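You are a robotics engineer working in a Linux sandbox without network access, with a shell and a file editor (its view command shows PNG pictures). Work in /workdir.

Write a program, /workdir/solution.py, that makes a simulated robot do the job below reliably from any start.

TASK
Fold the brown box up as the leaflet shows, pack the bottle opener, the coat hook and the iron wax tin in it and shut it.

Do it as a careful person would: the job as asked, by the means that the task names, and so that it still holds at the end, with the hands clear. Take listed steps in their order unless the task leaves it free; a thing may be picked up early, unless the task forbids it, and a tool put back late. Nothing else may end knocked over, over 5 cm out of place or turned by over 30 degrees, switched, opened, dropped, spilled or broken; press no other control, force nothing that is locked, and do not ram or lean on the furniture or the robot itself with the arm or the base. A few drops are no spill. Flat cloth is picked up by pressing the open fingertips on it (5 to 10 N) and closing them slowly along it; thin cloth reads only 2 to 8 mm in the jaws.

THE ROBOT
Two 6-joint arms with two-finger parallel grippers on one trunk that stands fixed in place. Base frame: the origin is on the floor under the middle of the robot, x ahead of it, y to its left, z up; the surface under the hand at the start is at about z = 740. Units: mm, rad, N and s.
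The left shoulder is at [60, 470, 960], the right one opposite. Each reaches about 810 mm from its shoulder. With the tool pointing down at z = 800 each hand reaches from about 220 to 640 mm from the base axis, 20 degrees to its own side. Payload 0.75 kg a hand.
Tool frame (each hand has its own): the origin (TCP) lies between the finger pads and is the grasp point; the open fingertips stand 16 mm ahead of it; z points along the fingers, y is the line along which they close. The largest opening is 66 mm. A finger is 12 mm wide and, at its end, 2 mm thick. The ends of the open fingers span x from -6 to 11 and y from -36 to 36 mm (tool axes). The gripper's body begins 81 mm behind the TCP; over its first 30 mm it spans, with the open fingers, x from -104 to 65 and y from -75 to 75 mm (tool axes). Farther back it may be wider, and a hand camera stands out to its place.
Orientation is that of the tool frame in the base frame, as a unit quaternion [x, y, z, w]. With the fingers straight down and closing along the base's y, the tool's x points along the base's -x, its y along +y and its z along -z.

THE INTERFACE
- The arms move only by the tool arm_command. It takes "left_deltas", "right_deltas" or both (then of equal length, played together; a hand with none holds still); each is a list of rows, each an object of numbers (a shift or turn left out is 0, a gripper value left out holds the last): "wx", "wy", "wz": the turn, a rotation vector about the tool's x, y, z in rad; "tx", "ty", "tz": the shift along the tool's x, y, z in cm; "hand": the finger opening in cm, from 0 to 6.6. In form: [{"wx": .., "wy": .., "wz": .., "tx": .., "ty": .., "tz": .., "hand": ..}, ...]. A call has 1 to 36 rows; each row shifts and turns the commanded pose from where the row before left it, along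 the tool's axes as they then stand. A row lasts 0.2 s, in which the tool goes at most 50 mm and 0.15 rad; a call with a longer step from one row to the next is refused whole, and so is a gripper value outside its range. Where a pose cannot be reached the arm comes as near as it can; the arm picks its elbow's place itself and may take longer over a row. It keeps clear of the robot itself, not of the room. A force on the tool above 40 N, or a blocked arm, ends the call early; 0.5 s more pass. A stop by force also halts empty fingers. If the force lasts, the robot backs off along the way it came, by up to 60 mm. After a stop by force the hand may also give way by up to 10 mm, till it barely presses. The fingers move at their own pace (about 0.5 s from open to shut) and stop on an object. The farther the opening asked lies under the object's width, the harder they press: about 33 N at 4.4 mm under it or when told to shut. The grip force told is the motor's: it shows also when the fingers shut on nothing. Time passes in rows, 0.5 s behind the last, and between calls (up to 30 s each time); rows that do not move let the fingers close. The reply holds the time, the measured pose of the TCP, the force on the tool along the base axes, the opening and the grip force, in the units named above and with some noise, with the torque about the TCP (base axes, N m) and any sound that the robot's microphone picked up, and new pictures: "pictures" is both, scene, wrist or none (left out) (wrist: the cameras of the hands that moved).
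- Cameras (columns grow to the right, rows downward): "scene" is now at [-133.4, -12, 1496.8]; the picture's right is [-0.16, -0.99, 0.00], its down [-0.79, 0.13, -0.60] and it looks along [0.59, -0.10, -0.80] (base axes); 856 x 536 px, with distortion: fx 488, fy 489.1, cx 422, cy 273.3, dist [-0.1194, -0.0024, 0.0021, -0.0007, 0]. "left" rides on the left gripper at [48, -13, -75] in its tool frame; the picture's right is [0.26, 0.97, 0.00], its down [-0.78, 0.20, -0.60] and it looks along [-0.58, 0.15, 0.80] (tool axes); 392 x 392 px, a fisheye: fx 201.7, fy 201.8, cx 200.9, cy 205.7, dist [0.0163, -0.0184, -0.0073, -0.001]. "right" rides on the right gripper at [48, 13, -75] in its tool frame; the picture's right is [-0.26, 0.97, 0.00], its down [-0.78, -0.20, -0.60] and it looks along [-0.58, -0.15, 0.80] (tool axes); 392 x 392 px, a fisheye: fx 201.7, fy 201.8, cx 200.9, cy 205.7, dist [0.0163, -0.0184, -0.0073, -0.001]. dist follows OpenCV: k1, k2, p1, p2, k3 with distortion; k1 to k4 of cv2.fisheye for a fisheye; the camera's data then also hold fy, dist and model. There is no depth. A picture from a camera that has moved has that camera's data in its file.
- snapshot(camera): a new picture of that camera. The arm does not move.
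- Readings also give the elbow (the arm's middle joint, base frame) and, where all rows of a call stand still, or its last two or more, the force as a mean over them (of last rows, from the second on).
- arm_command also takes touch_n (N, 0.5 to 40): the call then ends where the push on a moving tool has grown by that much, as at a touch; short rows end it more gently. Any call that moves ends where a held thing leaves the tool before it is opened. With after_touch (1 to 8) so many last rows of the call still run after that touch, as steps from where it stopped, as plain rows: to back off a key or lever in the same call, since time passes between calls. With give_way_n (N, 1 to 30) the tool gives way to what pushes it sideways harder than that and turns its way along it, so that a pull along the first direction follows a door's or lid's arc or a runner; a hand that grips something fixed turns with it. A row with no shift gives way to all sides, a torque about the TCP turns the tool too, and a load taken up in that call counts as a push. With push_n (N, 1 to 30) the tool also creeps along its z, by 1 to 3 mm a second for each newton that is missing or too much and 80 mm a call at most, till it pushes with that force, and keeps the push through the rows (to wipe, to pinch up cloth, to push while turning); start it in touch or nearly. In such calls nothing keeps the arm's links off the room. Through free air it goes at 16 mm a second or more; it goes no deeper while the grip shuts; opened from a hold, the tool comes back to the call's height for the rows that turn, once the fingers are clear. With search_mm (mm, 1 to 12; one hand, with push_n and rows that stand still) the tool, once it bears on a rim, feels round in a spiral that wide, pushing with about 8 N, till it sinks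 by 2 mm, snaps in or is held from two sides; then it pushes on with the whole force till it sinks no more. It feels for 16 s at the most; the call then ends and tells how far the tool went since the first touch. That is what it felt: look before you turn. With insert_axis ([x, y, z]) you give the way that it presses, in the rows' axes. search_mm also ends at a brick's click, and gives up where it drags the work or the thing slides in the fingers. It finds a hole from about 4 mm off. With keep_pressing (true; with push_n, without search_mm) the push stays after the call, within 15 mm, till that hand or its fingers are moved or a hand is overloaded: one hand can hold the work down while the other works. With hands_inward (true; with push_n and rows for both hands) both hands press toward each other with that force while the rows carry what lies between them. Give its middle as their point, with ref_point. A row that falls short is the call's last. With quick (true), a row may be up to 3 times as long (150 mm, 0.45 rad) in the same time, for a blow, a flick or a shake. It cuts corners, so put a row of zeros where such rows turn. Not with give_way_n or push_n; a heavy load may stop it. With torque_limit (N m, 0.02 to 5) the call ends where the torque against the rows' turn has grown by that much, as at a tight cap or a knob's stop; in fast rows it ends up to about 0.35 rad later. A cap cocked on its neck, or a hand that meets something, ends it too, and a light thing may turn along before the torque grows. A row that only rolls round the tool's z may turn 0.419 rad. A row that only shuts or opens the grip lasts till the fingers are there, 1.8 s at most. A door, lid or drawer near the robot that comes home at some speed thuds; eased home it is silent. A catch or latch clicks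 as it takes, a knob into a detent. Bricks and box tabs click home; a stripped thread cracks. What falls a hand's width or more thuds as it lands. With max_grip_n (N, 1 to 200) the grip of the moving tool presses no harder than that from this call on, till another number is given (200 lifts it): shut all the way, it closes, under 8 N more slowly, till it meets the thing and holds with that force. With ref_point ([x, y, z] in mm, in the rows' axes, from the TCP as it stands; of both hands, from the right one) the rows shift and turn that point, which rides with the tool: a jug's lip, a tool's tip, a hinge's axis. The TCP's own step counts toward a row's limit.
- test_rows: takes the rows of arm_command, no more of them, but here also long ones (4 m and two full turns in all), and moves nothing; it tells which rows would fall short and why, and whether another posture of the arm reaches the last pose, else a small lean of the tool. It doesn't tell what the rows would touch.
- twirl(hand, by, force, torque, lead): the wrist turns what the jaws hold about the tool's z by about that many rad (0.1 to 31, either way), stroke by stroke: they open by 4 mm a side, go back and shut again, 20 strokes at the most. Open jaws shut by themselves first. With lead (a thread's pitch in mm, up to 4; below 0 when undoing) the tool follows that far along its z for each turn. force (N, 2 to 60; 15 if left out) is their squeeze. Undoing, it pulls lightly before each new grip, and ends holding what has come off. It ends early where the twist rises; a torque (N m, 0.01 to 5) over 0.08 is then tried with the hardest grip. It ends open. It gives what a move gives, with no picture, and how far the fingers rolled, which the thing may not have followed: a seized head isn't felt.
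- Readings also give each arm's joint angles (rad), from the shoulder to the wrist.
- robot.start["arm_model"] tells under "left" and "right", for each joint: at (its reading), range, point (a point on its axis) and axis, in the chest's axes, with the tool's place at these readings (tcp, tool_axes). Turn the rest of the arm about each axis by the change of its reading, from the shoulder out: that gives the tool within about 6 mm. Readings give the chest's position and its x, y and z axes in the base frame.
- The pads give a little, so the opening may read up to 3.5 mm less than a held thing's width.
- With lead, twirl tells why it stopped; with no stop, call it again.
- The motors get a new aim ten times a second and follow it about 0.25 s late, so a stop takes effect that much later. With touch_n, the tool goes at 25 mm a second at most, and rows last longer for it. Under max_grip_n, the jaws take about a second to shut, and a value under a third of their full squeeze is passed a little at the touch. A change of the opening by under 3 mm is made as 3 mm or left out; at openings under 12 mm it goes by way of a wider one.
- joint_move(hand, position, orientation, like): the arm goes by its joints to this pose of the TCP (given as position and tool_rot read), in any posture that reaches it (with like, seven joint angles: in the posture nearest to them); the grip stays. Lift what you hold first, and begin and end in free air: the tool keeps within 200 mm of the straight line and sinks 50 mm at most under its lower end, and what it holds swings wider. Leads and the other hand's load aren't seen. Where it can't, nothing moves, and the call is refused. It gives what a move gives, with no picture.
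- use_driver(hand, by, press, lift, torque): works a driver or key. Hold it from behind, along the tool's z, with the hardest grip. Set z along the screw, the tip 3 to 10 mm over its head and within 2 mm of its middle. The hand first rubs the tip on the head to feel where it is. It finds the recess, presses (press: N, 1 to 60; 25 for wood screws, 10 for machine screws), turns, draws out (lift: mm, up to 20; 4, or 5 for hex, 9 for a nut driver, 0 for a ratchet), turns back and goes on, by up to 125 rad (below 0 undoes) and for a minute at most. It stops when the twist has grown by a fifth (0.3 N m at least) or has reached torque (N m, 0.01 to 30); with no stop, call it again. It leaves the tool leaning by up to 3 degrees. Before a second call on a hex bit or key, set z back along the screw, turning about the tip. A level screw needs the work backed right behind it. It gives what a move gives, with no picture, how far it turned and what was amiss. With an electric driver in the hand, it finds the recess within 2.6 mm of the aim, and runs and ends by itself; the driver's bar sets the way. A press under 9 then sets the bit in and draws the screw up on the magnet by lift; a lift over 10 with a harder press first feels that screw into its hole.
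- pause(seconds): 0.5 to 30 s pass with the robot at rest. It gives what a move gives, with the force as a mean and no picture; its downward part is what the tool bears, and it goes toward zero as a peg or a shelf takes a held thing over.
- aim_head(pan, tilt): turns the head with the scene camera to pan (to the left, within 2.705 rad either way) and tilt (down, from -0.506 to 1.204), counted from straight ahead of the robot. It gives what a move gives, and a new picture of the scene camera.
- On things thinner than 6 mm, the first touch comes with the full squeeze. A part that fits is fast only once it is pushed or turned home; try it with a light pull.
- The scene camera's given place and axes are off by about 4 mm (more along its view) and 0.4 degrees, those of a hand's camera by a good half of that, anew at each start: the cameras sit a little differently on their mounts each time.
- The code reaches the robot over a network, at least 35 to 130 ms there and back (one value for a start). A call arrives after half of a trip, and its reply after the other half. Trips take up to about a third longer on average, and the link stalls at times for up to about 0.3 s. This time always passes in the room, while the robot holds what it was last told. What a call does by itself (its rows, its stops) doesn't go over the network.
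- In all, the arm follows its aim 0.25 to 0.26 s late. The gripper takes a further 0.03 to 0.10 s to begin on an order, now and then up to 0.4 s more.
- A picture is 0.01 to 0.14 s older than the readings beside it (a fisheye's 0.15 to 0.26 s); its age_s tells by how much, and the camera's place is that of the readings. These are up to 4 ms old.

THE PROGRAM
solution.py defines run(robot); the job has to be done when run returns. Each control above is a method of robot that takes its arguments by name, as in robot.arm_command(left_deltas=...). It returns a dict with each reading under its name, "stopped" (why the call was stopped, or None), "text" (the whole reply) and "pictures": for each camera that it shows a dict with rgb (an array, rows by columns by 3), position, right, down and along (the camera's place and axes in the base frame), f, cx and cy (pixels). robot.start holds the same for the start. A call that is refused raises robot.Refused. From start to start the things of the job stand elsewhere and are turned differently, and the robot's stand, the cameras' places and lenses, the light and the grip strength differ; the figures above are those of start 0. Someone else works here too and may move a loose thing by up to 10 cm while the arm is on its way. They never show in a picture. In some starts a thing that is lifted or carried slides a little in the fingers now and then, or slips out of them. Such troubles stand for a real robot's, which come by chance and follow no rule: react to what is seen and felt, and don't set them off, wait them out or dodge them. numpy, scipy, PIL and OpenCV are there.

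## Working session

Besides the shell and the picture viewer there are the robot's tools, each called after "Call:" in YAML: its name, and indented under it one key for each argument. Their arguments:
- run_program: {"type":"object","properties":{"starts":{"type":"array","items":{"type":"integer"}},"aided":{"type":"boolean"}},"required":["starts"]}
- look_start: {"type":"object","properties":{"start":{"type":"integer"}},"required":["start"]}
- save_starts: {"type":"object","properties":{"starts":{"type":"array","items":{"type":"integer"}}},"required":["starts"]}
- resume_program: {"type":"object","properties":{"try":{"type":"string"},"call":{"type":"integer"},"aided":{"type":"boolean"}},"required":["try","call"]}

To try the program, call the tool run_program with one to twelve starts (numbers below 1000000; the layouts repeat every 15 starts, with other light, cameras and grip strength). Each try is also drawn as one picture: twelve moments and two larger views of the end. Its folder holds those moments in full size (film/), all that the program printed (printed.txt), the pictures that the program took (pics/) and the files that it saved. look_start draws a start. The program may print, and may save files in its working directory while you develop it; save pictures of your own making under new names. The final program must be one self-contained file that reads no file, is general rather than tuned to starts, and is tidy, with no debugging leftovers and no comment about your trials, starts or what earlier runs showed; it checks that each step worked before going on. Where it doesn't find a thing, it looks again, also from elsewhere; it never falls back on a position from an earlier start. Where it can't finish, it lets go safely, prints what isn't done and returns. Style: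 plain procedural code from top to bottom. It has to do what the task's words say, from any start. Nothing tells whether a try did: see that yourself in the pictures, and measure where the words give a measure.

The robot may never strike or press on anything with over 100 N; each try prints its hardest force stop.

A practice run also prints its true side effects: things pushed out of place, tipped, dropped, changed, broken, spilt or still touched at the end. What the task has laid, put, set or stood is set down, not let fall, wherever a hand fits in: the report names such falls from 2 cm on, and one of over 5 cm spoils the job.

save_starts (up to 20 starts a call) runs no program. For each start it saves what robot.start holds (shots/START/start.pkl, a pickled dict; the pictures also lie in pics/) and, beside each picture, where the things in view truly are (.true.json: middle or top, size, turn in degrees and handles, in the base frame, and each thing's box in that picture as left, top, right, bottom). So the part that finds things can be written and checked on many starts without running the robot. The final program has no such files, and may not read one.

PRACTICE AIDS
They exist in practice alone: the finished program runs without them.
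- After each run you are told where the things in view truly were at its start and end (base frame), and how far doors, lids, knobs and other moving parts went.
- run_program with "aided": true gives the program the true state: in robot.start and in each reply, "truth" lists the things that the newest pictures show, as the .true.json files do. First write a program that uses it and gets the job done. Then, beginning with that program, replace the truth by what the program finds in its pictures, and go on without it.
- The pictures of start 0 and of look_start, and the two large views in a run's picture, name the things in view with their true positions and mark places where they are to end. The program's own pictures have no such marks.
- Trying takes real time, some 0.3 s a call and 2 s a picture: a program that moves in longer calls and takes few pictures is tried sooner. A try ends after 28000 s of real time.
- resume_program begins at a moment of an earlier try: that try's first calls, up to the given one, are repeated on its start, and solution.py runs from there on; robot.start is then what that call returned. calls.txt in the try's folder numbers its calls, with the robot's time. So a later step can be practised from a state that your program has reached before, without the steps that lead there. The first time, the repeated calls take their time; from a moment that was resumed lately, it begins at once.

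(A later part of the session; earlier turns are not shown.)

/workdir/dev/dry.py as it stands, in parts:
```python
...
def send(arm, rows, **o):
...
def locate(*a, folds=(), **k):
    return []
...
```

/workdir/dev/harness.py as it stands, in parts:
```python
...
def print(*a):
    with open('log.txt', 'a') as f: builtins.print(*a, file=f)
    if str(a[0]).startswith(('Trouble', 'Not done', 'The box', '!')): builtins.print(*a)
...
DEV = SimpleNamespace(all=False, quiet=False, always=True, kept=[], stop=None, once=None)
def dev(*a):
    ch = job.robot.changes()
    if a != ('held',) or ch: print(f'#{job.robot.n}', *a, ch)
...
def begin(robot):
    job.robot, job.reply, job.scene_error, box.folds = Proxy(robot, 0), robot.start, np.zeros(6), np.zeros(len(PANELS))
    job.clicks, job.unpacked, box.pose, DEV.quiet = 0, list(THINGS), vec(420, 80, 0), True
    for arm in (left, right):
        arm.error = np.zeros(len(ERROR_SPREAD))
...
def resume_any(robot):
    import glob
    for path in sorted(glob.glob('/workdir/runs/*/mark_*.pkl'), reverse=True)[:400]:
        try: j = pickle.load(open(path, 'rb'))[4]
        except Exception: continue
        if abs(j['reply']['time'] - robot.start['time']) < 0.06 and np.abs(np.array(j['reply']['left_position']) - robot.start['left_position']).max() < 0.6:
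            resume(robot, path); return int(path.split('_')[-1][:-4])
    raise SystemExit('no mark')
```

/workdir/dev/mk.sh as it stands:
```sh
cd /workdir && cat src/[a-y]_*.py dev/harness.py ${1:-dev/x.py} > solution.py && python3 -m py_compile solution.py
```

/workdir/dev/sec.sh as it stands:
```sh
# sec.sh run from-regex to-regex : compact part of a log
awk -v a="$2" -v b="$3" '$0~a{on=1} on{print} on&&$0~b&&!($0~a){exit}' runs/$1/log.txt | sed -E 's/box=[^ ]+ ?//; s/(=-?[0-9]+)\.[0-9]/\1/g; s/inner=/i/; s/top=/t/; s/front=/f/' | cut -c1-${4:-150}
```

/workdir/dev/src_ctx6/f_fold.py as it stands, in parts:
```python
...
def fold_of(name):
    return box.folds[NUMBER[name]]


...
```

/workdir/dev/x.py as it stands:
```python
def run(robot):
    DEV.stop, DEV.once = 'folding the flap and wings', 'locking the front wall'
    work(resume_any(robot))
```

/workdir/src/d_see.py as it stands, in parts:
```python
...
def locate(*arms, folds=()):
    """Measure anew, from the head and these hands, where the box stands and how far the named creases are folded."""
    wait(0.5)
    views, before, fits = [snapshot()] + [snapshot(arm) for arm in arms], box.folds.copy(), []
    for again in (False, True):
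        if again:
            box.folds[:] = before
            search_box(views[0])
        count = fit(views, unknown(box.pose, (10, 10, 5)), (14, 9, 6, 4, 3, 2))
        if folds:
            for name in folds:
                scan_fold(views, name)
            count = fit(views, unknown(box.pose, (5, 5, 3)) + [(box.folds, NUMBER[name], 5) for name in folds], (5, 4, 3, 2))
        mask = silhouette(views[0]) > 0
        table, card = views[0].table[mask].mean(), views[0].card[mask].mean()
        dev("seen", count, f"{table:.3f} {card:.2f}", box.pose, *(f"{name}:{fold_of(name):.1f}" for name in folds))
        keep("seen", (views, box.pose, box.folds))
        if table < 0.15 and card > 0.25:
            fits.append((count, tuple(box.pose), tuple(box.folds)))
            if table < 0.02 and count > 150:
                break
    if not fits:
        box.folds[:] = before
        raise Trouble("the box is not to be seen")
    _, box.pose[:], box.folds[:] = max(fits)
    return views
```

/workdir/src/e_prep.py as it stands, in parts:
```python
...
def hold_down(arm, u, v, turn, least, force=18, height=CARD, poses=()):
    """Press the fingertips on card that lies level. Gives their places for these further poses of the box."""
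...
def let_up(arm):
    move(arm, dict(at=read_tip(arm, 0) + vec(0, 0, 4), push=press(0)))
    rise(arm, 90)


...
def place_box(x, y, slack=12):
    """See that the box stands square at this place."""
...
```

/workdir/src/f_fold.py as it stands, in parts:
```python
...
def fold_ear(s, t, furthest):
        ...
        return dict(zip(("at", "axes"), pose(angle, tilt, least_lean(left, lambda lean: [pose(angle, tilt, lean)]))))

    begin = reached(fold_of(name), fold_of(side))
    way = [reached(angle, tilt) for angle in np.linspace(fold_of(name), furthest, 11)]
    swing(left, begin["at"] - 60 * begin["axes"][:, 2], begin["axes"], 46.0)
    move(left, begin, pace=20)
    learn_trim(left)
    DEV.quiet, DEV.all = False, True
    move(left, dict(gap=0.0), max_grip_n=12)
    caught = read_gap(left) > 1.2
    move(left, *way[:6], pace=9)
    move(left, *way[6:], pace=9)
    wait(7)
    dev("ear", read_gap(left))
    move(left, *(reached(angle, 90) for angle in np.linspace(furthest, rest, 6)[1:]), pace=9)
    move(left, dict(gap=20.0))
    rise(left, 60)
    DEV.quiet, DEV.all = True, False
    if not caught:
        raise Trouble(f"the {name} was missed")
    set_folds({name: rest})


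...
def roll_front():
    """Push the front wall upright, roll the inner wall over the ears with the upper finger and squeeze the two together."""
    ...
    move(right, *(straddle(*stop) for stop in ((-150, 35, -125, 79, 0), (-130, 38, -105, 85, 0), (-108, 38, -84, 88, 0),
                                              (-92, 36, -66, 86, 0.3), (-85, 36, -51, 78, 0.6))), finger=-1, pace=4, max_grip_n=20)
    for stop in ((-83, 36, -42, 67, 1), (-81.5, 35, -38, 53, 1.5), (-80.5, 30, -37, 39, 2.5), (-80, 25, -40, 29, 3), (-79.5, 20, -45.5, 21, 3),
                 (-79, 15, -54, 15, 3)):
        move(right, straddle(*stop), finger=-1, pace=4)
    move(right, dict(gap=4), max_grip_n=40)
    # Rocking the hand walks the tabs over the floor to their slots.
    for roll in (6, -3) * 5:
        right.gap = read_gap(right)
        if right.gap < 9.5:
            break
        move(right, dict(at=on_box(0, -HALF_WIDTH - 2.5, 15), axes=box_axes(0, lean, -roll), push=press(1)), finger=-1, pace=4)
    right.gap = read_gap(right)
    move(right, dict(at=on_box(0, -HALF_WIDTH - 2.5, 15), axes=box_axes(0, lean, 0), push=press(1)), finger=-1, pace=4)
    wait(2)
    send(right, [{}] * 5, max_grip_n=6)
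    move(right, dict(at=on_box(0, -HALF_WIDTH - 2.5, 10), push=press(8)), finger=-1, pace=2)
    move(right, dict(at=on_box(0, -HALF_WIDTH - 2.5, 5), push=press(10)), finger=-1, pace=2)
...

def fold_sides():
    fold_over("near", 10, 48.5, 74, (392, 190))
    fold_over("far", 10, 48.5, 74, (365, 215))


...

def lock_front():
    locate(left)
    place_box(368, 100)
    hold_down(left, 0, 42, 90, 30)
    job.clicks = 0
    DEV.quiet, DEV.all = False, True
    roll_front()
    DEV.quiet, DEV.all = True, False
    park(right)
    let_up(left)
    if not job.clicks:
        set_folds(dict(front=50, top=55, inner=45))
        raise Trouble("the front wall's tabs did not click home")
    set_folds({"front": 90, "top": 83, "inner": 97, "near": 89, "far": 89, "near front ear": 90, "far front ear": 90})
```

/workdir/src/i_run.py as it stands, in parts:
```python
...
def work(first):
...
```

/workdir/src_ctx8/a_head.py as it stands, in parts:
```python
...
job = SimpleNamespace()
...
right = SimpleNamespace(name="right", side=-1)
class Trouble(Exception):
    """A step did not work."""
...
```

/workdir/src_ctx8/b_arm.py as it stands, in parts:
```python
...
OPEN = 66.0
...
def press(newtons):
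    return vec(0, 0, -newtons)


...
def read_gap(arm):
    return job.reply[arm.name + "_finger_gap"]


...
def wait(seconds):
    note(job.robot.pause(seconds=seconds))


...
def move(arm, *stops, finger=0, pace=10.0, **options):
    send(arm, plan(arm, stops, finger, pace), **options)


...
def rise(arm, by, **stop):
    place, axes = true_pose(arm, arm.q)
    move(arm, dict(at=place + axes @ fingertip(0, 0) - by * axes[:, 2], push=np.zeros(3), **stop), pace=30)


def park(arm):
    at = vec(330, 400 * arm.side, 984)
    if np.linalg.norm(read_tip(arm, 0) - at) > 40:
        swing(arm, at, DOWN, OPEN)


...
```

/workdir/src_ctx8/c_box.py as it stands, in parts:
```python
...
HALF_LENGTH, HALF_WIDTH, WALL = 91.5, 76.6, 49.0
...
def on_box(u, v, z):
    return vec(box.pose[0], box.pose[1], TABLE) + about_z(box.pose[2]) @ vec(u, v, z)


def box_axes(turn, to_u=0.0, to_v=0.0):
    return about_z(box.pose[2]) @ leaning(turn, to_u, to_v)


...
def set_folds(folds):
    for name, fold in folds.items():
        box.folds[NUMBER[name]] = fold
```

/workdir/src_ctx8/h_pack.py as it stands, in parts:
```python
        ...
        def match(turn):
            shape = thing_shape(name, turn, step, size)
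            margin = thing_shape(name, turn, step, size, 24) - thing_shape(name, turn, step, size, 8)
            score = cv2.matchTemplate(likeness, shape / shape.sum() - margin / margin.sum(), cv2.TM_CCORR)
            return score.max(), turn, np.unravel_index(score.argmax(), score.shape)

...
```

```bash
cd /workdir; sed -i "s/robot.start\['time'\]) < 0.06/robot.start['time']) < 1.6/" dev/harness.py; sh dev/mk.sh
```

```text
(no output)
```

Call:
resume_program:
  try: "066_start3"
  call: 331
  aided: true

```text
start 3: the program ran to its end; ended at 667 s after 44 calls; force stops 0; side effects: none; picture: runs/068_start3/film.png
truly, at the start (base frame, mm): brown box middle [419.0, 82.0, 741.0], turned -3.0 degrees; bottle opener middle [387.0, -159.0, 748.0], turned -87.0 degrees; brown box inside top [419.0, 84.0, 743.0], turned -3.0 degrees; coat hook middle [484.0, -299.0, 749.0], turned -64.0 degrees; iron wax tin middle [283.0, -265.0, 749.0], turned 41.0 degrees; brown box left side middle [303.0, 87.0, 741.0], turned to 0.0 degrees (shut 90.0, open 0.0); brown box left back ear middle [308.0, 188.0, 741.0], turned to 0.0 degrees (shut 90.0, open 0.0); brown box back wall middle [424.0, 183.0, 741.0], turned to -0.0 degrees (shut 90.0, open 0.0); brown box left front ear middle [299.0, -15.0, 741.0], turned to -0.0 degrees (shut 90.0, open 0.0); brown box front wall middle [415.0, -19.0, 741.0], turned to -0.0 degrees (shut 90.0, open 0.0); brown box wall top middle [414.0, -47.0, 741.0], turned to -0.0 degrees (shut 90.0, open 0.0); brown box left lid wing middle [323.0, 287.0, 741.0], turned to 0.0 degrees (shut 90.0, open 0.0); brown box inner wall middle [413.0, -74.0, 741.0], turned to -0.0 degrees (shut 90.0, open 0.0);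 brown box lid middle [428.0, 279.0, 741.0], turned to 0.0 degrees (shut 90.0, open 0.0); brown box right side middle [535.0, 77.0, 741.0], turned to 0.0 degrees (shut 90.0, open 0.0); brown box right back ear middle [540.0, 178.0, 741.0], turned to 0.0 degrees (shut 90.0, open 0.0)
truly, at the end (base frame, mm): brown box middle [366.0, 97.0, 741.0], turned -1.0 degrees; bottle opener middle [387.0, -159.0, 748.0], turned -87.0 degrees; brown box inside top [366.0, 99.0, 743.0], turned -1.0 degrees; coat hook middle [484.0, -299.0, 749.0], turned -64.0 degrees; iron wax tin middle [283.0, -265.0, 749.0], turned 41.0 degrees; brown box back wall middle [367.0, 198.0, 742.0], turned to 0.1 degrees (shut 90.0, open 0.0); brown box left back ear middle [302.0, 169.0, 767.0], turned to 93.4 degrees (shut 90.0, open 0.0); brown box right back ear middle [431.0, 168.0, 767.0], turned to 92.6 degrees (shut 90.0, open 0.0); brown box lid middle [369.0, 294.0, 742.0], turned to -0.1 degrees (shut 90.0, open 0.0); brown box left side middle [274.0, 98.0, 766.0], turned to 88.8 degrees (shut 90.0, open 0.0); brown box right side middle [458.0, 96.0, 766.0], turned to 88.8 degrees (shut 90.0, open 0.0); brown box wall top middle [365.0, 23.0, 791.0], turned to 80.1 degrees (shut 90.0, open 0.0); brown box left lid wing middle [263.0, 299.0, 742.0], turned to 0.2 degrees (shut 90.0, open 0.0); brown box right lid wing middle [474.0, 296.0, 742.0], turned to 0.2 degrees (shut 90.0, open 0.0); brown box inner wall middle [365.0, 27.0, 768.0], turned to 98.9 degrees (shut 90.0, open 0.0); brown box front wall middle [365.0, 20.0, 766.0], turned to 89.5 degrees (shut 90.0, open 0.0)
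truly, parts that move: brown box left side turns from 90 (shut) to 0 (open) degrees: 0 at the start, 0 to 90 on the way, 88.8 at the end; brown box left back ear turns from 90 (shut) to 0 (open) degrees: 0 at the start, 0 to 93.4 on the way, 93.4 at the end; brown box back wall turns from 90 (shut) to 0 (open) degrees: -0 at the start, -0.1 to 0.2 on the way, 0.1 at the end; brown box left front ear turns from 90 (shut) to 0 (open) degrees: -0 at the start, -0 to 99.3 on the way, 89.6 at the end; brown box front wall turns from 90 (shut) to 0 (open) degrees: -0 at the start, -0 to 91 on the way, 89.5 at the end; brown box wall top turns from 90 (shut) to 0 (open) degrees: -0 at the start, -0 to 97.2 on the way, 80.1 at the end; brown box left lid wing turns from 90 (shut) to 0 (open) degrees: 0 at the start, 0 to 0.2 on the way, 0.2 at the end; brown box inner wall turns from 90 (shut) to 0 (open) degrees: -0 at the start, -0 to 108.8 on the way, 98.9 at the end
```

```bash
cd /workdir; d=$(ls runs | tail -1); sed -E 's/box=[^ ]+ ?//' runs/$d/log.txt | grep -v seen | tail -n +5 | cut -c1-150
```

```text
 351r [-0 -63 51] e[3 -2 2] F4 g50.4/0 inner=15.5 nfe=99.1 top=47.0
 352r [0 -60 44] e[4 0 4] F5 g47.2/0 inner=16.7 top=66.2
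 353r [0 -59 34] e[5 2 8] F8 g43.6/0 inner=37.3 nfe=98.1 far=85.8 top=64.1
 354r [0 -60 27] e[5 1 4] F6 g40.7/0 inner=47.2 nfe=93.9 near=87.8 far=87.8 top=76.1
 355r [0 -63 20] e[3 2 3] F5 g34.6/2 front=87.7 nfe=89.4 near=89.1 far=89.1 top=90.0
 356 stop [0.8, 1.7, 3.5] [374.2, 149.3, 764.8] [368.2, 29.8, 777.0]
 356r [0 -67 15] e[3 2 5] F2 g24.8/4 front=88.7 inner=55.1 near=90.0 far=90.0 top=97.2 stopped in row 4 (right hand): the held thing left the tool; th
 357 joint_move [-2.4, 0.4, 22.1] [374.1, 149.1, 764.3] [368.3, 30.0, 776.9] []
 358 joint_move [-2.2, 2.1, 21.9] [374.2, 149.1, 764.2] [368.4, 30.0, 776.8] []
 359r [0 -67 15] e[3 2 5] F8 g24.8/3 
 360r [-0 -67 15] e[3 -0 5] F9 g19.8/31 inner=65.4 top=94.2
 361r [-0 -69 16] e[3 0 5] F1 g14.8/30 inner=88.7 near=88.9 far=88.7 top=79.1
 362r [-0 -72 15] e[3 3 6] F5 g15.1/30 front=90.5 inner=93.2 nfe=91.2 top=74.8
 363r [0 -72 16] e[3 0 5] F3 g10.1/15 front=89.8 inner=107.9 nfe=89.9 near=88.2 top=69.7
 364r [0 -74 15] e[3 2 5] F6 g9.7/14 
 365r [-0 -74 16] e[3 3 4] F-1 g9.4/25 inner=108.8 top=71.3
 366r [-0 -74 15] e[3 2 4] F5 g8.6/22 inner=101.2 top=79.2
 368r [-0 -74 15] e[3 2 4] F4 g8.6/22 
 369r [0 -74 10] e[3 2 9] F18 g8.6/22 
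 370r [-0 -74 5] e[3 2 13] F24 g8.6/22 top=79.9 heard: click, click
 371r [-0 -74 5] e[1 -2 -2] F5 g25.9/0 inner=98.9
 372r [-0 -74 85] e[1 -1 1] F-2 g26.3/0 
MARK 7 call=375 t=667 front=89.5 inner=98.9 nbe=93.4 nfe=89.6 near=88.8 fbe=92.6 ffe=87.3 far=88.8 top=80.1
```

```bash
cd /workdir; python3 - <<'E'
p='src/f_fold.py'; s=open(p).read()
old=s[s.index("    right.gap = read_gap(right)\n    move(right, dict(at=on_box(0, -HALF_WIDTH - 2.5, 15), axes=box_axes(0, lean, 0)"):s.index("def fold_sides")]
new='''    # The grip is eased, and the inner finger strokes the tabs down into the slots.
    move(right, dict(at=on_box(0, -HALF_WIDTH - 2.5, 15), axes=box_axes(0, lean, 0), push=press(1)), finger=-1, pace=4)
    wait(2)
    send(right, [dict(hand=0)] + [{}] * 6, max_grip_n=8)
    move(right, dict(at=on_box(0, -HALF_WIDTH - 2.5, 10), push=press(8)), finger=-1, pace=2)
    move(right, dict(at=on_box(0, -HALF_WIDTH - 2.5, 6), push=press(12)), finger=-1, pace=2)
    dev("held")
    right.gap = read_gap(right)
    move(right, dict(push=press(0)), dict(gap=min(right.gap + 18, OPEN)), max_grip_n=20)
    rise(right, 80)


'''
s=s.replace(old,new)
old=s[s.index("def lock_front"):]
new='''def lock_front():
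    locate(left)
    place_box(368, 100)
    hold_down(left, 0, 42, 90, 30)
    job.clicks = 0
    DEV.quiet, DEV.all = False, True
    roll_front()
    hold_down(right, 0, -73, -90, 20, 20, WALL + 3.5)
    wait(3)
    let_up(right)
    DEV.quiet, DEV.all = True, False
    park(right)
    let_up(left)
    set_folds({"front": 90, "top": 82, "inner": 97, "near": 89, "far": 89, "near front ear": 90, "far front ear": 90})
    locate(left, folds=["front"])
    if not job.clicks or fold_of("front") < 80:
        set_folds(dict(front=52, top=52, inner=60))
        raise Trouble("the front wall's tabs are not home")
    set_folds(dict(front=90))
'''
s=s.replace(old,new)
open(p,'w').write(s)
E
sh dev/mk.sh; python3 dev/dry.py 2>&1 | grep -A12 locking | grep -v "rail~inner" | cut -c1-170
```

```text
-- locking the front wall
right roll_front:862 rail~other.eye=24
right roll_front:862 rail~other.eye=17
right roll_front:863 rail~other.eye=18
right roll_front:871 rail~other.eye=22
right roll_front:874 rail~other.eye=29
-- folding the flap and wings
-- raising the rear wall
left raise_lid:966 rail~other.forearm=16
left raise_lid:969 rail~other.forearm=22
-- shutting the lid
```

Call:
resume_program:
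  try: "066_start3"
  call: 331
  aided: true

```text
start 3: the program ran to its end; ended at 680 s after 51 calls; force stops 0; side effects: none; picture: runs/069_start3/film.png
truly, at the start (base frame, mm): brown box middle [419.0, 82.0, 741.0], turned -3.0 degrees; bottle opener middle [387.0, -159.0, 748.0], turned -87.0 degrees; brown box inside top [419.0, 84.0, 743.0], turned -3.0 degrees; coat hook middle [484.0, -299.0, 749.0], turned -64.0 degrees; iron wax tin middle [283.0, -265.0, 749.0], turned 41.0 degrees; brown box left side middle [303.0, 87.0, 741.0], turned to 0.0 degrees (shut 90.0, open 0.0); brown box left back ear middle [308.0, 188.0, 741.0], turned to 0.0 degrees (shut 90.0, open 0.0); brown box back wall middle [424.0, 183.0, 741.0], turned to -0.0 degrees (shut 90.0, open 0.0); brown box left front ear middle [299.0, -15.0, 741.0], turned to -0.0 degrees (shut 90.0, open 0.0); brown box front wall middle [415.0, -19.0, 741.0], turned to -0.0 degrees (shut 90.0, open 0.0); brown box wall top middle [414.0, -47.0, 741.0], turned to -0.0 degrees (shut 90.0, open 0.0); brown box left lid wing middle [323.0, 287.0, 741.0], turned to 0.0 degrees (shut 90.0, open 0.0); brown box inner wall middle [413.0, -74.0, 741.0], turned to -0.0 degrees (shut 90.0, open 0.0); brown box lid middle [428.0, 279.0, 741.0], turned to 0.0 degrees (shut 90.0, open 0.0); brown box right side middle [535.0, 77.0, 741.0], turned to 0.0 degrees (shut 90.0, open 0.0); brown box right back ear middle [540.0, 178.0, 741.0], turned to 0.0 degrees (shut 90.0, open 0.0)
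truly, at the end (base frame, mm): brown box middle [367.0, 94.0, 741.0], turned -1.0 degrees; bottle opener middle [387.0, -159.0, 748.0], turned -87.0 degrees; brown box inside top [367.0, 96.0, 743.0], turned -1.0 degrees; coat hook middle [484.0, -299.0, 749.0], turned -64.0 degrees; iron wax tin middle [283.0, -265.0, 749.0], turned 41.0 degrees; brown box back wall middle [369.0, 195.0, 742.0], turned to 0.1 degrees (shut 90.0, open 0.0); brown box left back ear middle [303.0, 167.0, 767.0], turned to 93.4 degrees (shut 90.0, open 0.0); brown box right back ear middle [432.0, 165.0, 767.0], turned to 92.6 degrees (shut 90.0, open 0.0); brown box lid middle [370.0, 291.0, 742.0], turned to -0.1 degrees (shut 90.0, open 0.0); brown box left side middle [275.0, 96.0, 766.0], turned to 88.8 degrees (shut 90.0, open 0.0); brown box right side middle [459.0, 92.0, 766.0], turned to 88.8 degrees (shut 90.0, open 0.0); brown box wall top middle [365.0, 21.0, 791.0], turned to 80.9 degrees (shut 90.0, open 0.0); brown box left lid wing middle [265.0, 297.0, 742.0], turned to 0.2 degrees (shut 90.0, open 0.0); brown box right lid wing middle [476.0, 292.0, 742.0], turned to 0.2 degrees (shut 90.0, open 0.0); brown box inner wall middle [365.0, 25.0, 767.0], turned to 98.1 degrees (shut 90.0, open 0.0); brown box front wall middle [365.0, 17.0, 766.0], turned to 89.5 degrees (shut 90.0, open 0.0)
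truly, parts that move: brown box left side turns from 90 (shut) to 0 (open) degrees: 0 at the start, 0 to 90 on the way, 88.8 at the end; brown box left back ear turns from 90 (shut) to 0 (open) degrees: 0 at the start, 0 to 93.4 on the way, 93.4 at the end; brown box back wall turns from 90 (shut) to 0 (open) degrees: -0 at the start, -0.5 to 0.2 on the way, 0.1 at the end; brown box left front ear turns from 90 (shut) to 0 (open) degrees: -0 at the start, -0 to 99.4 on the way, 89.6 at the end; brown box front wall turns from 90 (shut) to 0 (open) degrees: -0 at the start, -0 to 91 on the way, 89.5 at the end; brown box wall top turns from 90 (shut) to 0 (open) degrees: -0 at the start, -0 to 97.2 on the way, 80.9 at the end; brown box left lid wing turns from 90 (shut) to 0 (open) degrees: 0 at the start, 0 to 0.2 on the way, 0.2 at the end; brown box inner wall turns from 90 (shut) to 0 (open) degrees: -0 at the start, -0 to 108.7 on the way, 98.1 at the end
```

```bash
cd /workdir; d=$(ls runs | tail -1); sed -E 's/box=[^ ]+ ?//' runs/$d/log.txt | tail -n 26 | cut -c1-150
```

```text
 351r [0 -62 51] e[3 -3 2] F4 g50.4/0 inner=15.4 nfe=99.4 top=46.8
 352r [-0 -60 44] e[4 0 4] F5 g47.2/0 inner=17.1 top=66.2
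 353r [-0 -59 34] e[5 1 7] F8 g43.6/0 inner=39.9 nfe=98.0 far=85.7 top=62.7
 354r [-0 -60 27] e[5 1 4] F6 g40.7/1 inner=47.7 nfe=93.9 near=87.8 far=87.8 top=75.6
 355r [0 -63 20] e[2 2 2] F4 g34.2/1 front=88.2 inner=45.7 nfe=89.5 near=89.4 far=89.4 top=93.1
 356r [0 -67 15] e[2 2 5] F7 g25.2/5 front=88.9 inner=55.2 top=97.2
 357r [-0 -67 15] e[2 -0 4] F9 g20.2/28 inner=63.9 top=95.5
 358r [0 -69 16] e[2 -0 5] F0 g14.8/27 inner=90.0 top=78.3
 359r [0 -72 15] e[2 3 5] F7 g15.1/29 front=90.5 inner=94.2 nfe=91.2 near=88.4 far=88.4 top=74.2
 360r [0 -72 16] e[2 0 4] F0 g10.4/14 front=89.7 inner=107.3 nfe=89.8 top=69.8
 361r [-0 -74 15] e[2 2 5] F6 g10.1/13 
 362r [0 -74 16] e[2 2 3] F-1 g9.7/12 inner=108.7 top=71.4
 363r [0 -74 15] e[2 2 3] F5 g8.6/20 front=90.5 inner=100.5 top=80.0 heard: click, click
 364r [-0 -75 15] e[3 2 3] F-2 g8.6/19 front=89.6
 366r [-0 -75 15] e[2 2 3] F-5 g8.6/11 
 367r [0 -75 10] e[2 2 6] F14 g9.4/10 
 368r [0 -75 6] e[2 2 -1] F13 g9.4/9 inner=99.2 top=81.2
 369r [0 -75 6] e[-0 -3 -3] F6 g27.0/0 inner=98.2
 370r [0 -75 86] e[2 -1 0] F-3 g27.7/0 
 371r [-0 -73 144] e[1 -0 1] F0 g4.0/0 
 372r [-0 -73 66] e[2 1 1] F2 g4.0/0 
 373r [-0 -73 54] e[0 -2 -2] F20 g4.0/0 
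 375r [0 -76 56] e[1 -1 -1] F-1 g4.0/0 
 376r [0 -106 140] e[1 -2 1] F-1 g4.0/0 
#382 seen 408 0.015 0.86 [370.   97.6  -0.6] front:92.6 
MARK 7 call=382 t=680 front=89.5 inner=98.1 nbe=93.4 nfe=89.6 near=88.8 fbe=92.6 ffe=87.4 far=88.8 top=80.9
```

```bash
cd /workdir; python3 - <<'E'
import re,glob,numpy as np
rows=[]
for f in sorted(glob.glob('runs/06[456]_start*/log.txt')):
    step=0
    for l in open(f):
        if l.startswith('MARK'): step=int(l.split()[1])
        m=re.match(r'#(\d+) seen (\d+) (\S+) (\S+) \[(.*?)\](.*)',l)
        if m: rows.append((f[5:-8],step,int(m[1]),int(m[2]),float(m[3]),float(m[4]),m[5],m[6].strip()))
for st in range(11):
    r=[x for x in rows if x[1]==st]
    if r:
        c=np.array([x[3:6] for x in r]); print(st,len(r),'count',np.percentile(c[:,0],[0,10,50]).round(),'table',np.percentile(c[:,1],[50,90,100]).round(3),'card',np.percentile(c[:,2],[0,10,50]).round(2))
for x in rows:
    if x[4]>0.025 or x[3]<90: print(x[:6], x[6], x[7][:70])
E
```

```text
1 45 count [121. 144. 230.] table [0.006 0.016 0.017] card [0.79 0.82 0.96]
2 43 count [205. 225. 289.] table [0.01  0.016 0.022] card [0.79 0.83 0.96]
3 152 count [224. 278. 320.] table [0.009 0.014 0.016] card [0.72 0.78 0.91]
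4 32 count [237. 237. 278.] table [0.008 0.013 0.015] card [0.72 0.73 0.89]
5 259 count [205. 243. 275.] table [0.024 0.034 0.048] card [0.67 0.73 0.86]
6 87 count [142. 206. 290.] table [0.015 0.073 0.078] card [0.66 0.72 0.89]
7 31 count [154. 172. 216.] table [0.008 0.015 0.019] card [0.68 0.73 0.91]
8 5 count [137. 141. 146.] table [0.007 0.016 0.016] card [0.65 0.67 0.9 ]
9 14 count [ 39.  86. 109.] table [0.007 0.007 0.009] card [0.59 0.62 0.84]
10 4 count [12. 23. 88.] table [0.05  0.102 0.106] card [0.75 0.77 0.83]
('064_start0', 6, 446, 361, 0.038, 0.9) 362.2 105.2  -0.3 
('064_start0', 6, 446, 363, 0.038, 0.9) 362.2 105.2  -0.3 
('064_start0', 6, 491, 404, 0.046, 0.89) 360.6 106.5  -1.6 
('064_start0', 6, 491, 404, 0.046, 0.88) 360.6 106.5  -1.6 
('064_start0', 6, 535, 397, 0.043, 0.89) 356.8 105.6   0.1 box=355,107,0/0/0
('064_start0', 6, 535, 397, 0.043, 0.89) 356.8 105.6   0.1 
('064_start0', 6, 544, 255, 0.036, 0.68) 367.1  99.    0.1 
('064_start0', 6, 544, 255, 0.036, 0.68) 367.1  99.    0.1 
('064_start1', 6, 454, 288, 0.04, 0.92) 360.6  97.8  -1.7 box=360,96,0/-1/0 top=16.3
('064_start1', 6, 454, 288, 0.04, 0.92) 360.6  97.8  -1.7 
('064_start14', 5, 483, 247, 0.031, 0.86) 366.8 189.4  -3.6 box=363,181,1/-4/0 front=22.6
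('064_start14', 5, 483, 243, 0.031, 0.86) 366.9 189.4  -3.5 
('064_start14', 5, 496, 250, 0.031, 0.86) 365.6 201.2  -4.  box=363,193,1/-5/0 front=21.8
('064_start14', 5, 496, 250, 0.031, 0.86) 365.6 201.2  -4.  
('064_start14', 5, 520, 256, 0.028, 0.86) 366.3 177.   -0.6 box=363,170,1/-1/0 front=22.4
('064_start14', 5, 520, 255, 0.028, 0.86) 366.3 177.   -0.6 
('064_start14', 5, 535, 239, 0.032, 0.86) 366.8 187.8  -1.6 box=363,179,1/-2/0 front=24.2
('064_start14', 5, 535, 244, 0.032, 0.86) 367.6 187.8  -1.4 
('064_start14', 5, 551, 241, 0.033, 0.86) 365.4 195.6  -2.1 box=362,187,0/-3/0 front=24.6
('064_start14', 5, 551, 242, 0.033, 0.86) 365.5 195.6  -2.  
('064_start14', 5, 571, 235, 0.034, 0.85) 366.  206.5  -2.8 box=363,197,0/-3/0 front=24.8
('064_start14', 5, 571, 234, 0.034, 0.85) 365.8 206.5  -2.9 
('064_start14', 5, 594, 247, 0.032, 0.86) 367.8 177.3  -0.6 box=364,169,0/-1/0 front=24.8
('064_start14', 5, 594, 247, 0.032, 0.86) 367.8 177.3  -0.6 
('064_start14', 5, 610, 252, 0.032, 0.86) 365.3 180.2  -1.  box=362,172,0/-2/0 front=24.7
('064_start14', 5, 610, 252, 0.032, 0.86) 365.3 180.2  -1.  
('064_start14', 5, 624, 244, 0.032, 0.86) 364.3 191.3  -1.3 box=361,183,1/-2/0 front=24.6
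('064_start14', 5, 624, 242, 0.032, 0.86) 364.5 191.3  -1.2 
('064_start14', 5, 640, 244, 0.033, 0.86) 362.9 200.6  -1.7 box=360,192,0/-2/0 front=24.7
('064_start14', 5, 640, 245, 0.033, 0.86) 362.9 200.6  -1.7 
('064_start14', 5, 649, 288, 0.026, 0.68) 366.8 169.2   0.1 box=364,162,1/0/0 front=23.4 near=86.3
('064_start14', 5, 665, 256, 0.031, 0.86) 366.9 178.7  -0.3 box=363,170,0/-1/0 front=24.5
('064_start14', 5, 665, 256, 0.031, 0.86) 366.9 178.7  -0.3 
('064_start14', 5, 683, 257, 0.031, 0.86) 366.5 185.2  -0.5 box=363,177,0/-1/0 front=24.5
('064_start14', 5, 683, 256, 0.031, 0.86) 366.5 185.2  -0.5 
('064_start14', 5, 699, 254, 0.033, 0.86) 364.8 192.8  -0.7 box=362,184,1/-1/0 front=24.7
('064_start14', 5, 699, 254, 0.033, 0.86) 364.8 192.8  -0.7 
('064_start14', 5, 715, 252, 0.032, 0.85) 364.5 199.6  -1.  box=361,191,1/-2/0 front=24.7
('064_start14', 5, 715, 252, 0.032, 0.85) 364.5 199.6  -1.  
('064_start14', 5, 740, 256, 0.031, 0.86) 365.6 177.8  -0.5 box=362,169,0/-1/0 front=24.6
('064_start14', 5, 740, 256, 0.031, 0.86) 365.6 177.8  -0.5 
('064_start14', 5, 756, 256, 0.031, 0.86) 364.6 185.2  -1.1 box=361,177,1/-2/0 front=24.5
('064_start14', 5, 756, 256, 0.031, 0.86) 364.6 185.2  -1.1 
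('064_start14', 5, 772, 253, 0.033, 0.86) 363.4 193.5  -1.5 box=360,185,1/-2/0 front=24.6
('064_start14', 5, 772, 252, 0.033, 0.86) 363.4 193.5  -1.5 
('064_start14', 5, 792, 249, 0.033, 0.85) 362.6 203.8  -2.  box=359,195,0/-3/0 front=24.7
('064_start14', 5, 792, 249, 0.033, 0.85) 362.6 203.8  -2.  
('064_start14', 5, 817, 249, 0.03, 0.86) 366.1 174.9  -0.4 box=363,167,0/-1/0 front=24.3
('064_start14', 5, 817, 248, 0.03, 0.86) 366.2 174.9  -0.4 
('064_start14', 5, 831, 250, 0.031, 0.86) 365.7 183.   -0.8 box=362,175,0/-1/0 front=24.5
('064_start14', 5, 831, 250, 0.031, 0.86) 365.7 183.   -0.8 
('064_start14', 5, 847, 249, 0.033, 0.86) 364.4 187.5  -1.2 box=362,179,0/-2/0 front=25.3 near=84.8
('064_start14', 5, 847, 249, 0.033, 0.86) 364.4 187.5  -1.2 
('064_start14', 5, 863, 245, 0.034, 0.86) 364.2 196.6  -1.4 box=361,188,1/-2/0 front=25.0
('064_start14', 5, 863, 243, 0.034, 0.86) 364.2 196.6  -1.4 
('064_start14', 5, 879, 237, 0.034, 0.86) 364.1 203.8  -2.  box=361,195,1/-2/0 front=24.6
('064_start14', 5, 879, 237, 0.034, 0.86) 364.1 203.8  -2.  
('064_start14', 5, 907, 247, 0.031, 0.86) 366.3 176.8  -0.1 box=362,168,0/-1/0 front=25.1 ffe=81.8
('064_start14', 5, 907, 247, 0.031, 0.86) 366.3 176.8  -0.1 
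('064_start14', 5, 924, 234, 0.037, 0.85) 365.2 183.3  -1.1 box=363,173,1/-1/0 front=28.7 nfe=82.9
('064_start14', 5, 924, 237, 0.037, 0.85) 365.2 183.3  -1.1 
('064_start14', 5, 940, 226, 0.039, 0.85) 365.2 188.6  -1.6 box=362,178,0/-2/0 front=30.0 nfe=82.8
('064_start14', 5, 940, 225, 0.039, 0.85) 365.3 188.6  -1.5 
('064_start14', 5, 955, 229, 0.044, 0.84) 364.7 192.4  -1.8 box=363,180,1/-2/0 front=32.3 nfe=82.8 ffe=84.1
('064_start14', 5, 955, 243, 0.042, 0.85) 367.8 192.3  -1.1 
('064_start14', 5, 971, 248, 0.045, 0.85) 368.6 196.8  -0.9 box=364,184,1/-2/0 front=33.8 nfe=82.8 ffe=84.1
('064_start14', 5, 971, 205, 0.039, 0.86) 368.4 184.3  -0.8 
('064_start14', 5, 987, 249, 0.047, 0.85) 369.9 200.3  -0.7 box=365,187,0/-2/0 front=34.8 nfe=82.8 ffe=84.1
('064_start14', 5, 987, 213, 0.04, 0.86) 369.7 187.2  -0.5 
('064_start14', 5, 1000, 244, 0.036, 0.67) 366.2 165.9  -0.1 box=364,155,1/-1/0 front=33.8 near=86.3
('064_start14', 5, 1000, 244, 0.036, 0.67) 366.2 165.9  -0.1 
('064_start14', 5, 1016, 248, 0.043, 0.85) 368.  169.7  -0.2 box=363,157,0/-1/0 front=34.8 nfe=82.9 top=75.8
('064_start14', 5, 1016, 249, 0.043, 0.85) 368.1 169.7  -0.2 
('064_start14', 5, 1032, 241, 0.044, 0.85) 367.8 174.8  -0.3 box=363,162,1/-1/0 front=34.9 nfe=82.8
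('064_start14', 5, 1032, 242, 0.045, 0.85) 367.7 174.9  -0.3 
('064_start14', 5, 1046, 244, 0.045, 0.85) 367.4 178.8  -0.5 box=362,166,0/-2/0 front=34.8 nfe=82.8 ffe=84.1
('064_start14', 5, 1046, 230, 0.045, 0.85) 366.1 178.9  -0.9 
('064_start14', 5, 1062, 238, 0.046, 0.86) 366.5 184.3  -0.5 box=361,171,1/-1/0 front=34.8 nfe=82.8
('064_start14', 5, 1062, 216, 0.039, 0.86) 366.4 171.5  -0.4 
('064_start14', 5, 1078, 242, 0.047, 0.85) 365.7 190.9  -0.5 box=361,177,1/-1/0 front=35.4 nfe=82.7 ffe=84.1
('064_start14', 5, 1078, 241, 0.047, 0.85) 365.7 190.9  -0.5 
('064_start14', 5, 1094, 239, 0.048, 0.86) 365.4 194.2  -0.4 box=360,180,0/-1/0 front=35.4 nfe=82.7
('064_start14', 5, 1094, 207, 0.041, 0.86) 365.3 181.   -0.2 
('064_start4', 6, 436, 231, 0.036, 0.94) 368.3 109.    0.5 
('064_start4', 6, 436, 240, 0.036, 0.94) 367.7 109.    0.3 
('064_start7', 5, 748, 253, 0.026, 0.9) 362.3 206.1  -0.8 box=363,202,0/-1/0 front=22.3
('064_start7', 5, 748, 253, 0.026, 0.9) 362.2 206.1  -0.8 
('064_start7', 5, 775, 260, 0.027, 0.89) 367.1 187.7  -0.4 box=368,183,1/0/0 front=23.9
('064_start7', 5, 775, 260, 0.027, 0.89) 367.  187.7  -0.4 
('064_start7', 5, 791, 258, 0.026, 0.9) 366.5 196.8  -0.7 box=368,193,0/-1/0 front=22.9
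('064_start7', 5, 791, 252, 0.026, 0.9) 366.7 196.8  -0.6 
('064_start7', 5, 807, 271, 0.027, 0.9) 365.9 207.1  -0.8 box=366,202,0/-1/0 front=23.8
('064_start7', 5, 807, 271, 0.027, 0.9) 365.9 207.1  -0.8 
('064_start7', 5, 831, 295, 0.026, 0.9) 365.3 179.3   0.2 box=367,175,1/0/0 front=23.9
('064_start7', 5, 831, 295, 0.026, 0.9) 365.3 179.3   0.2 
('064_start7', 5, 851, 273, 0.026, 0.9) 365.7 189.8   0.3 box=366,186,0/0/0 front=23.0
('064_start7', 5, 851, 273, 0.026, 0.9) 365.7 189.8   0.3 
('064_start7', 5, 867, 255, 0.026, 0.9) 363.1 199.5  -0.1 box=364,195,0/0/0 front=23.0
('064_start7', 5, 867, 261, 0.026, 0.9) 362.9 199.5  -0.1 
('064_start7', 5, 924, 254, 0.027, 0.9) 363.9 198.8  -0.4 box=365,194,1/0/0 front=23.8
('064_start7', 5, 924, 257, 0.027, 0.9) 363.9 198.8  -0.3 
('064_start7', 5, 949, 272, 0.027, 0.9) 365.3 186.    0.4 box=367,182,1/0/0
('064_start7', 5, 949, 272, 0.027, 0.9) 365.3 186.    0.4 
('064_start7', 5, 985, 270, 0.026, 0.9) 363.5 205.6   0.1 box=364,201,0/0/0 front=23.0
('064_start7', 5, 985, 269, 0.026, 0.9) 363.5 205.6   0.1 
('064_start7', 5, 1042, 276, 0.026, 0.9) 365.1 198.8   0.3 box=366,195,0/0/0 front=23.0
('064_start7', 5, 1042, 273, 0.026, 0.9) 365.1 198.9   0.3 
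('064_start7', 5, 1068, 268, 0.026, 0.9) 367.4 186.1   0.3 box=369,182,1/0/0 front=23.4
('064_start7', 5, 1068, 268, 0.026, 0.9) 367.4 186.1   0.3 
('065_start0', 6, 375, 278, 0.073, 0.88) 364.4 104.4   1.2 
('065_start0', 6, 375, 279, 0.073, 0.88) 364.4 104.4   1.2 
('065_start0', 6, 395, 308, 0.077, 0.86) 363.9 109.3   2.1 
('065_start0', 6, 395, 308, 0.077, 0.86) 364.  109.3   2.1 
('065_start0', 6, 415, 317, 0.078, 0.85) 361.7 114.8   2.9 
('065_start0', 6, 415, 315, 0.078, 0.85) 361.7 114.9   2.9 
('065_start0', 6, 424, 217, 0.068, 0.66) 367.1  99.2   0.5 
('065_start0', 6, 424, 216, 0.068, 0.66) 367.1  99.2   0.5 
('065_start0', 6, 469, 346, 0.026, 0.91) 361.2  92.4  -1.4 
('065_start0', 6, 469, 346, 0.026, 0.91) 361.1  92.4  -1.5 
('065_start14', 9, 787, 39, 0.009, 0.6) 353.8  23.9   8.  
('065_start14', 9, 805, 86, 0.007, 0.67) 342.1  41.3  -0.4 
('065_start14', 9, 805, 86, 0.007, 0.67) 342.1  41.3  -0.4 
('065_start14', 10, 890, 12, 0.106, 0.75) 352.   36.2   4.4 lid:1.8
('065_start14', 10, 890, 48, 0.094, 0.88) 415.8 156.8   7.7 lid:121.8
('065_start4', 6, 385, 216, 0.065, 0.92) 367.8 106.4   0.9 
('065_start4', 6, 385, 217, 0.065, 0.92) 367.8 106.5   0.9 
('065_start4', 6, 405, 278, 0.076, 0.9) 366.4 110.6   1.1 
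('065_start4', 6, 405, 281, 0.076, 0.9) 366.4 110.6   1.1 
('065_start4', 6, 430, 322, 0.077, 0.89) 365.3 112.8   0.8 
('065_start4', 6, 430, 323, 0.077, 0.89) 365.3 112.8   0.8 
('065_start4', 6, 439, 286, 0.066, 0.71) 368.8  99.7   0.1 
('065_start4', 6, 439, 286, 0.066, 0.71) 368.8  99.7   0.1 
('065_start7', 6, 383, 287, 0.058, 0.89) 368.6 106.2   1.7 
('065_start7', 6, 383, 290, 0.058, 0.89) 368.7 106.3   1.7 
('065_start7', 6, 403, 312, 0.062, 0.89) 367.3 110.7   1.9 
('065_start7', 6, 403, 311, 0.062, 0.89) 367.3 110.7   2.  
```

```bash
cd /workdir; python3 - <<'E'
p='src/d_see.py'; s=open(p).read()
s=s.replace("if table < 0.15 and card > 0.25:","if table < 0.1 and card > 0.25:").replace("if table < 0.02 and count > 150:","if table < 0.022 and count > 70:")
open(p,'w').write(s)
p='src/f_fold.py'; s=open(p).read()
s=s.replace("""    hold_down(right, 0, -73, -90, 20, 20, WALL + 3.5)
    wait(3)
    let_up(right)
""","""    if job.clicks < 2:
        hold_down(right, 0, -73, -90, 20, 15, WALL + 3.5)
        wait(3)
        let_up(right)
""")
s=s.replace("""    DEV.quiet, DEV.all = False, True
    move(left, dict(gap=0.0), max_grip_n=12)
    caught = read_gap(left) > 1.2
    move(left, *way[:6], pace=9)
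    move(left, *way[6:], pace=9)
""","""    move(left, dict(gap=0.0), max_grip_n=12)
    caught = read_gap(left) > 1.2
    move(left, *way, pace=9)
""").replace("""    rise(left, 60)
    DEV.quiet, DEV.all = True, False
""","""    rise(left, 60)
""")
open(p,'w').write(s)
open('dev/x.py','w').write("def run(robot):\n    begin(robot); work(0)\n")
open('dev/sum.py','w').write('''import sys,re,collections
for d in sys.argv[1:]:
    L=open(d+'/log.txt').read().split('\\n'); c=collections.Counter(l.split(' inset')[0][5:] for l in L if l.startswith('CURL'))
    print('==',d[5:],' '.join(f'{k}:{v}' for k,v in c.items()),'| marks',' '.join(l.split()[1]+'@'+l.split()[2][5:] for l in L if l.startswith('MARK') and int(l.split()[1])>2))
    step=0
    for l in L:
        if l.startswith('MARK'):
            step=int(l.split()[1])
            if step in (9,11): print('  ',re.sub(r'(=-?\\d+)\\.\\d',r'\\1',l)[:190])
        if ' where ' in l: print('  ',l[:150])
        if l.startswith('Trouble'): print('  ',l[11:120])
''')
E
sh dev/mk.sh
```

```text
(no output)
```

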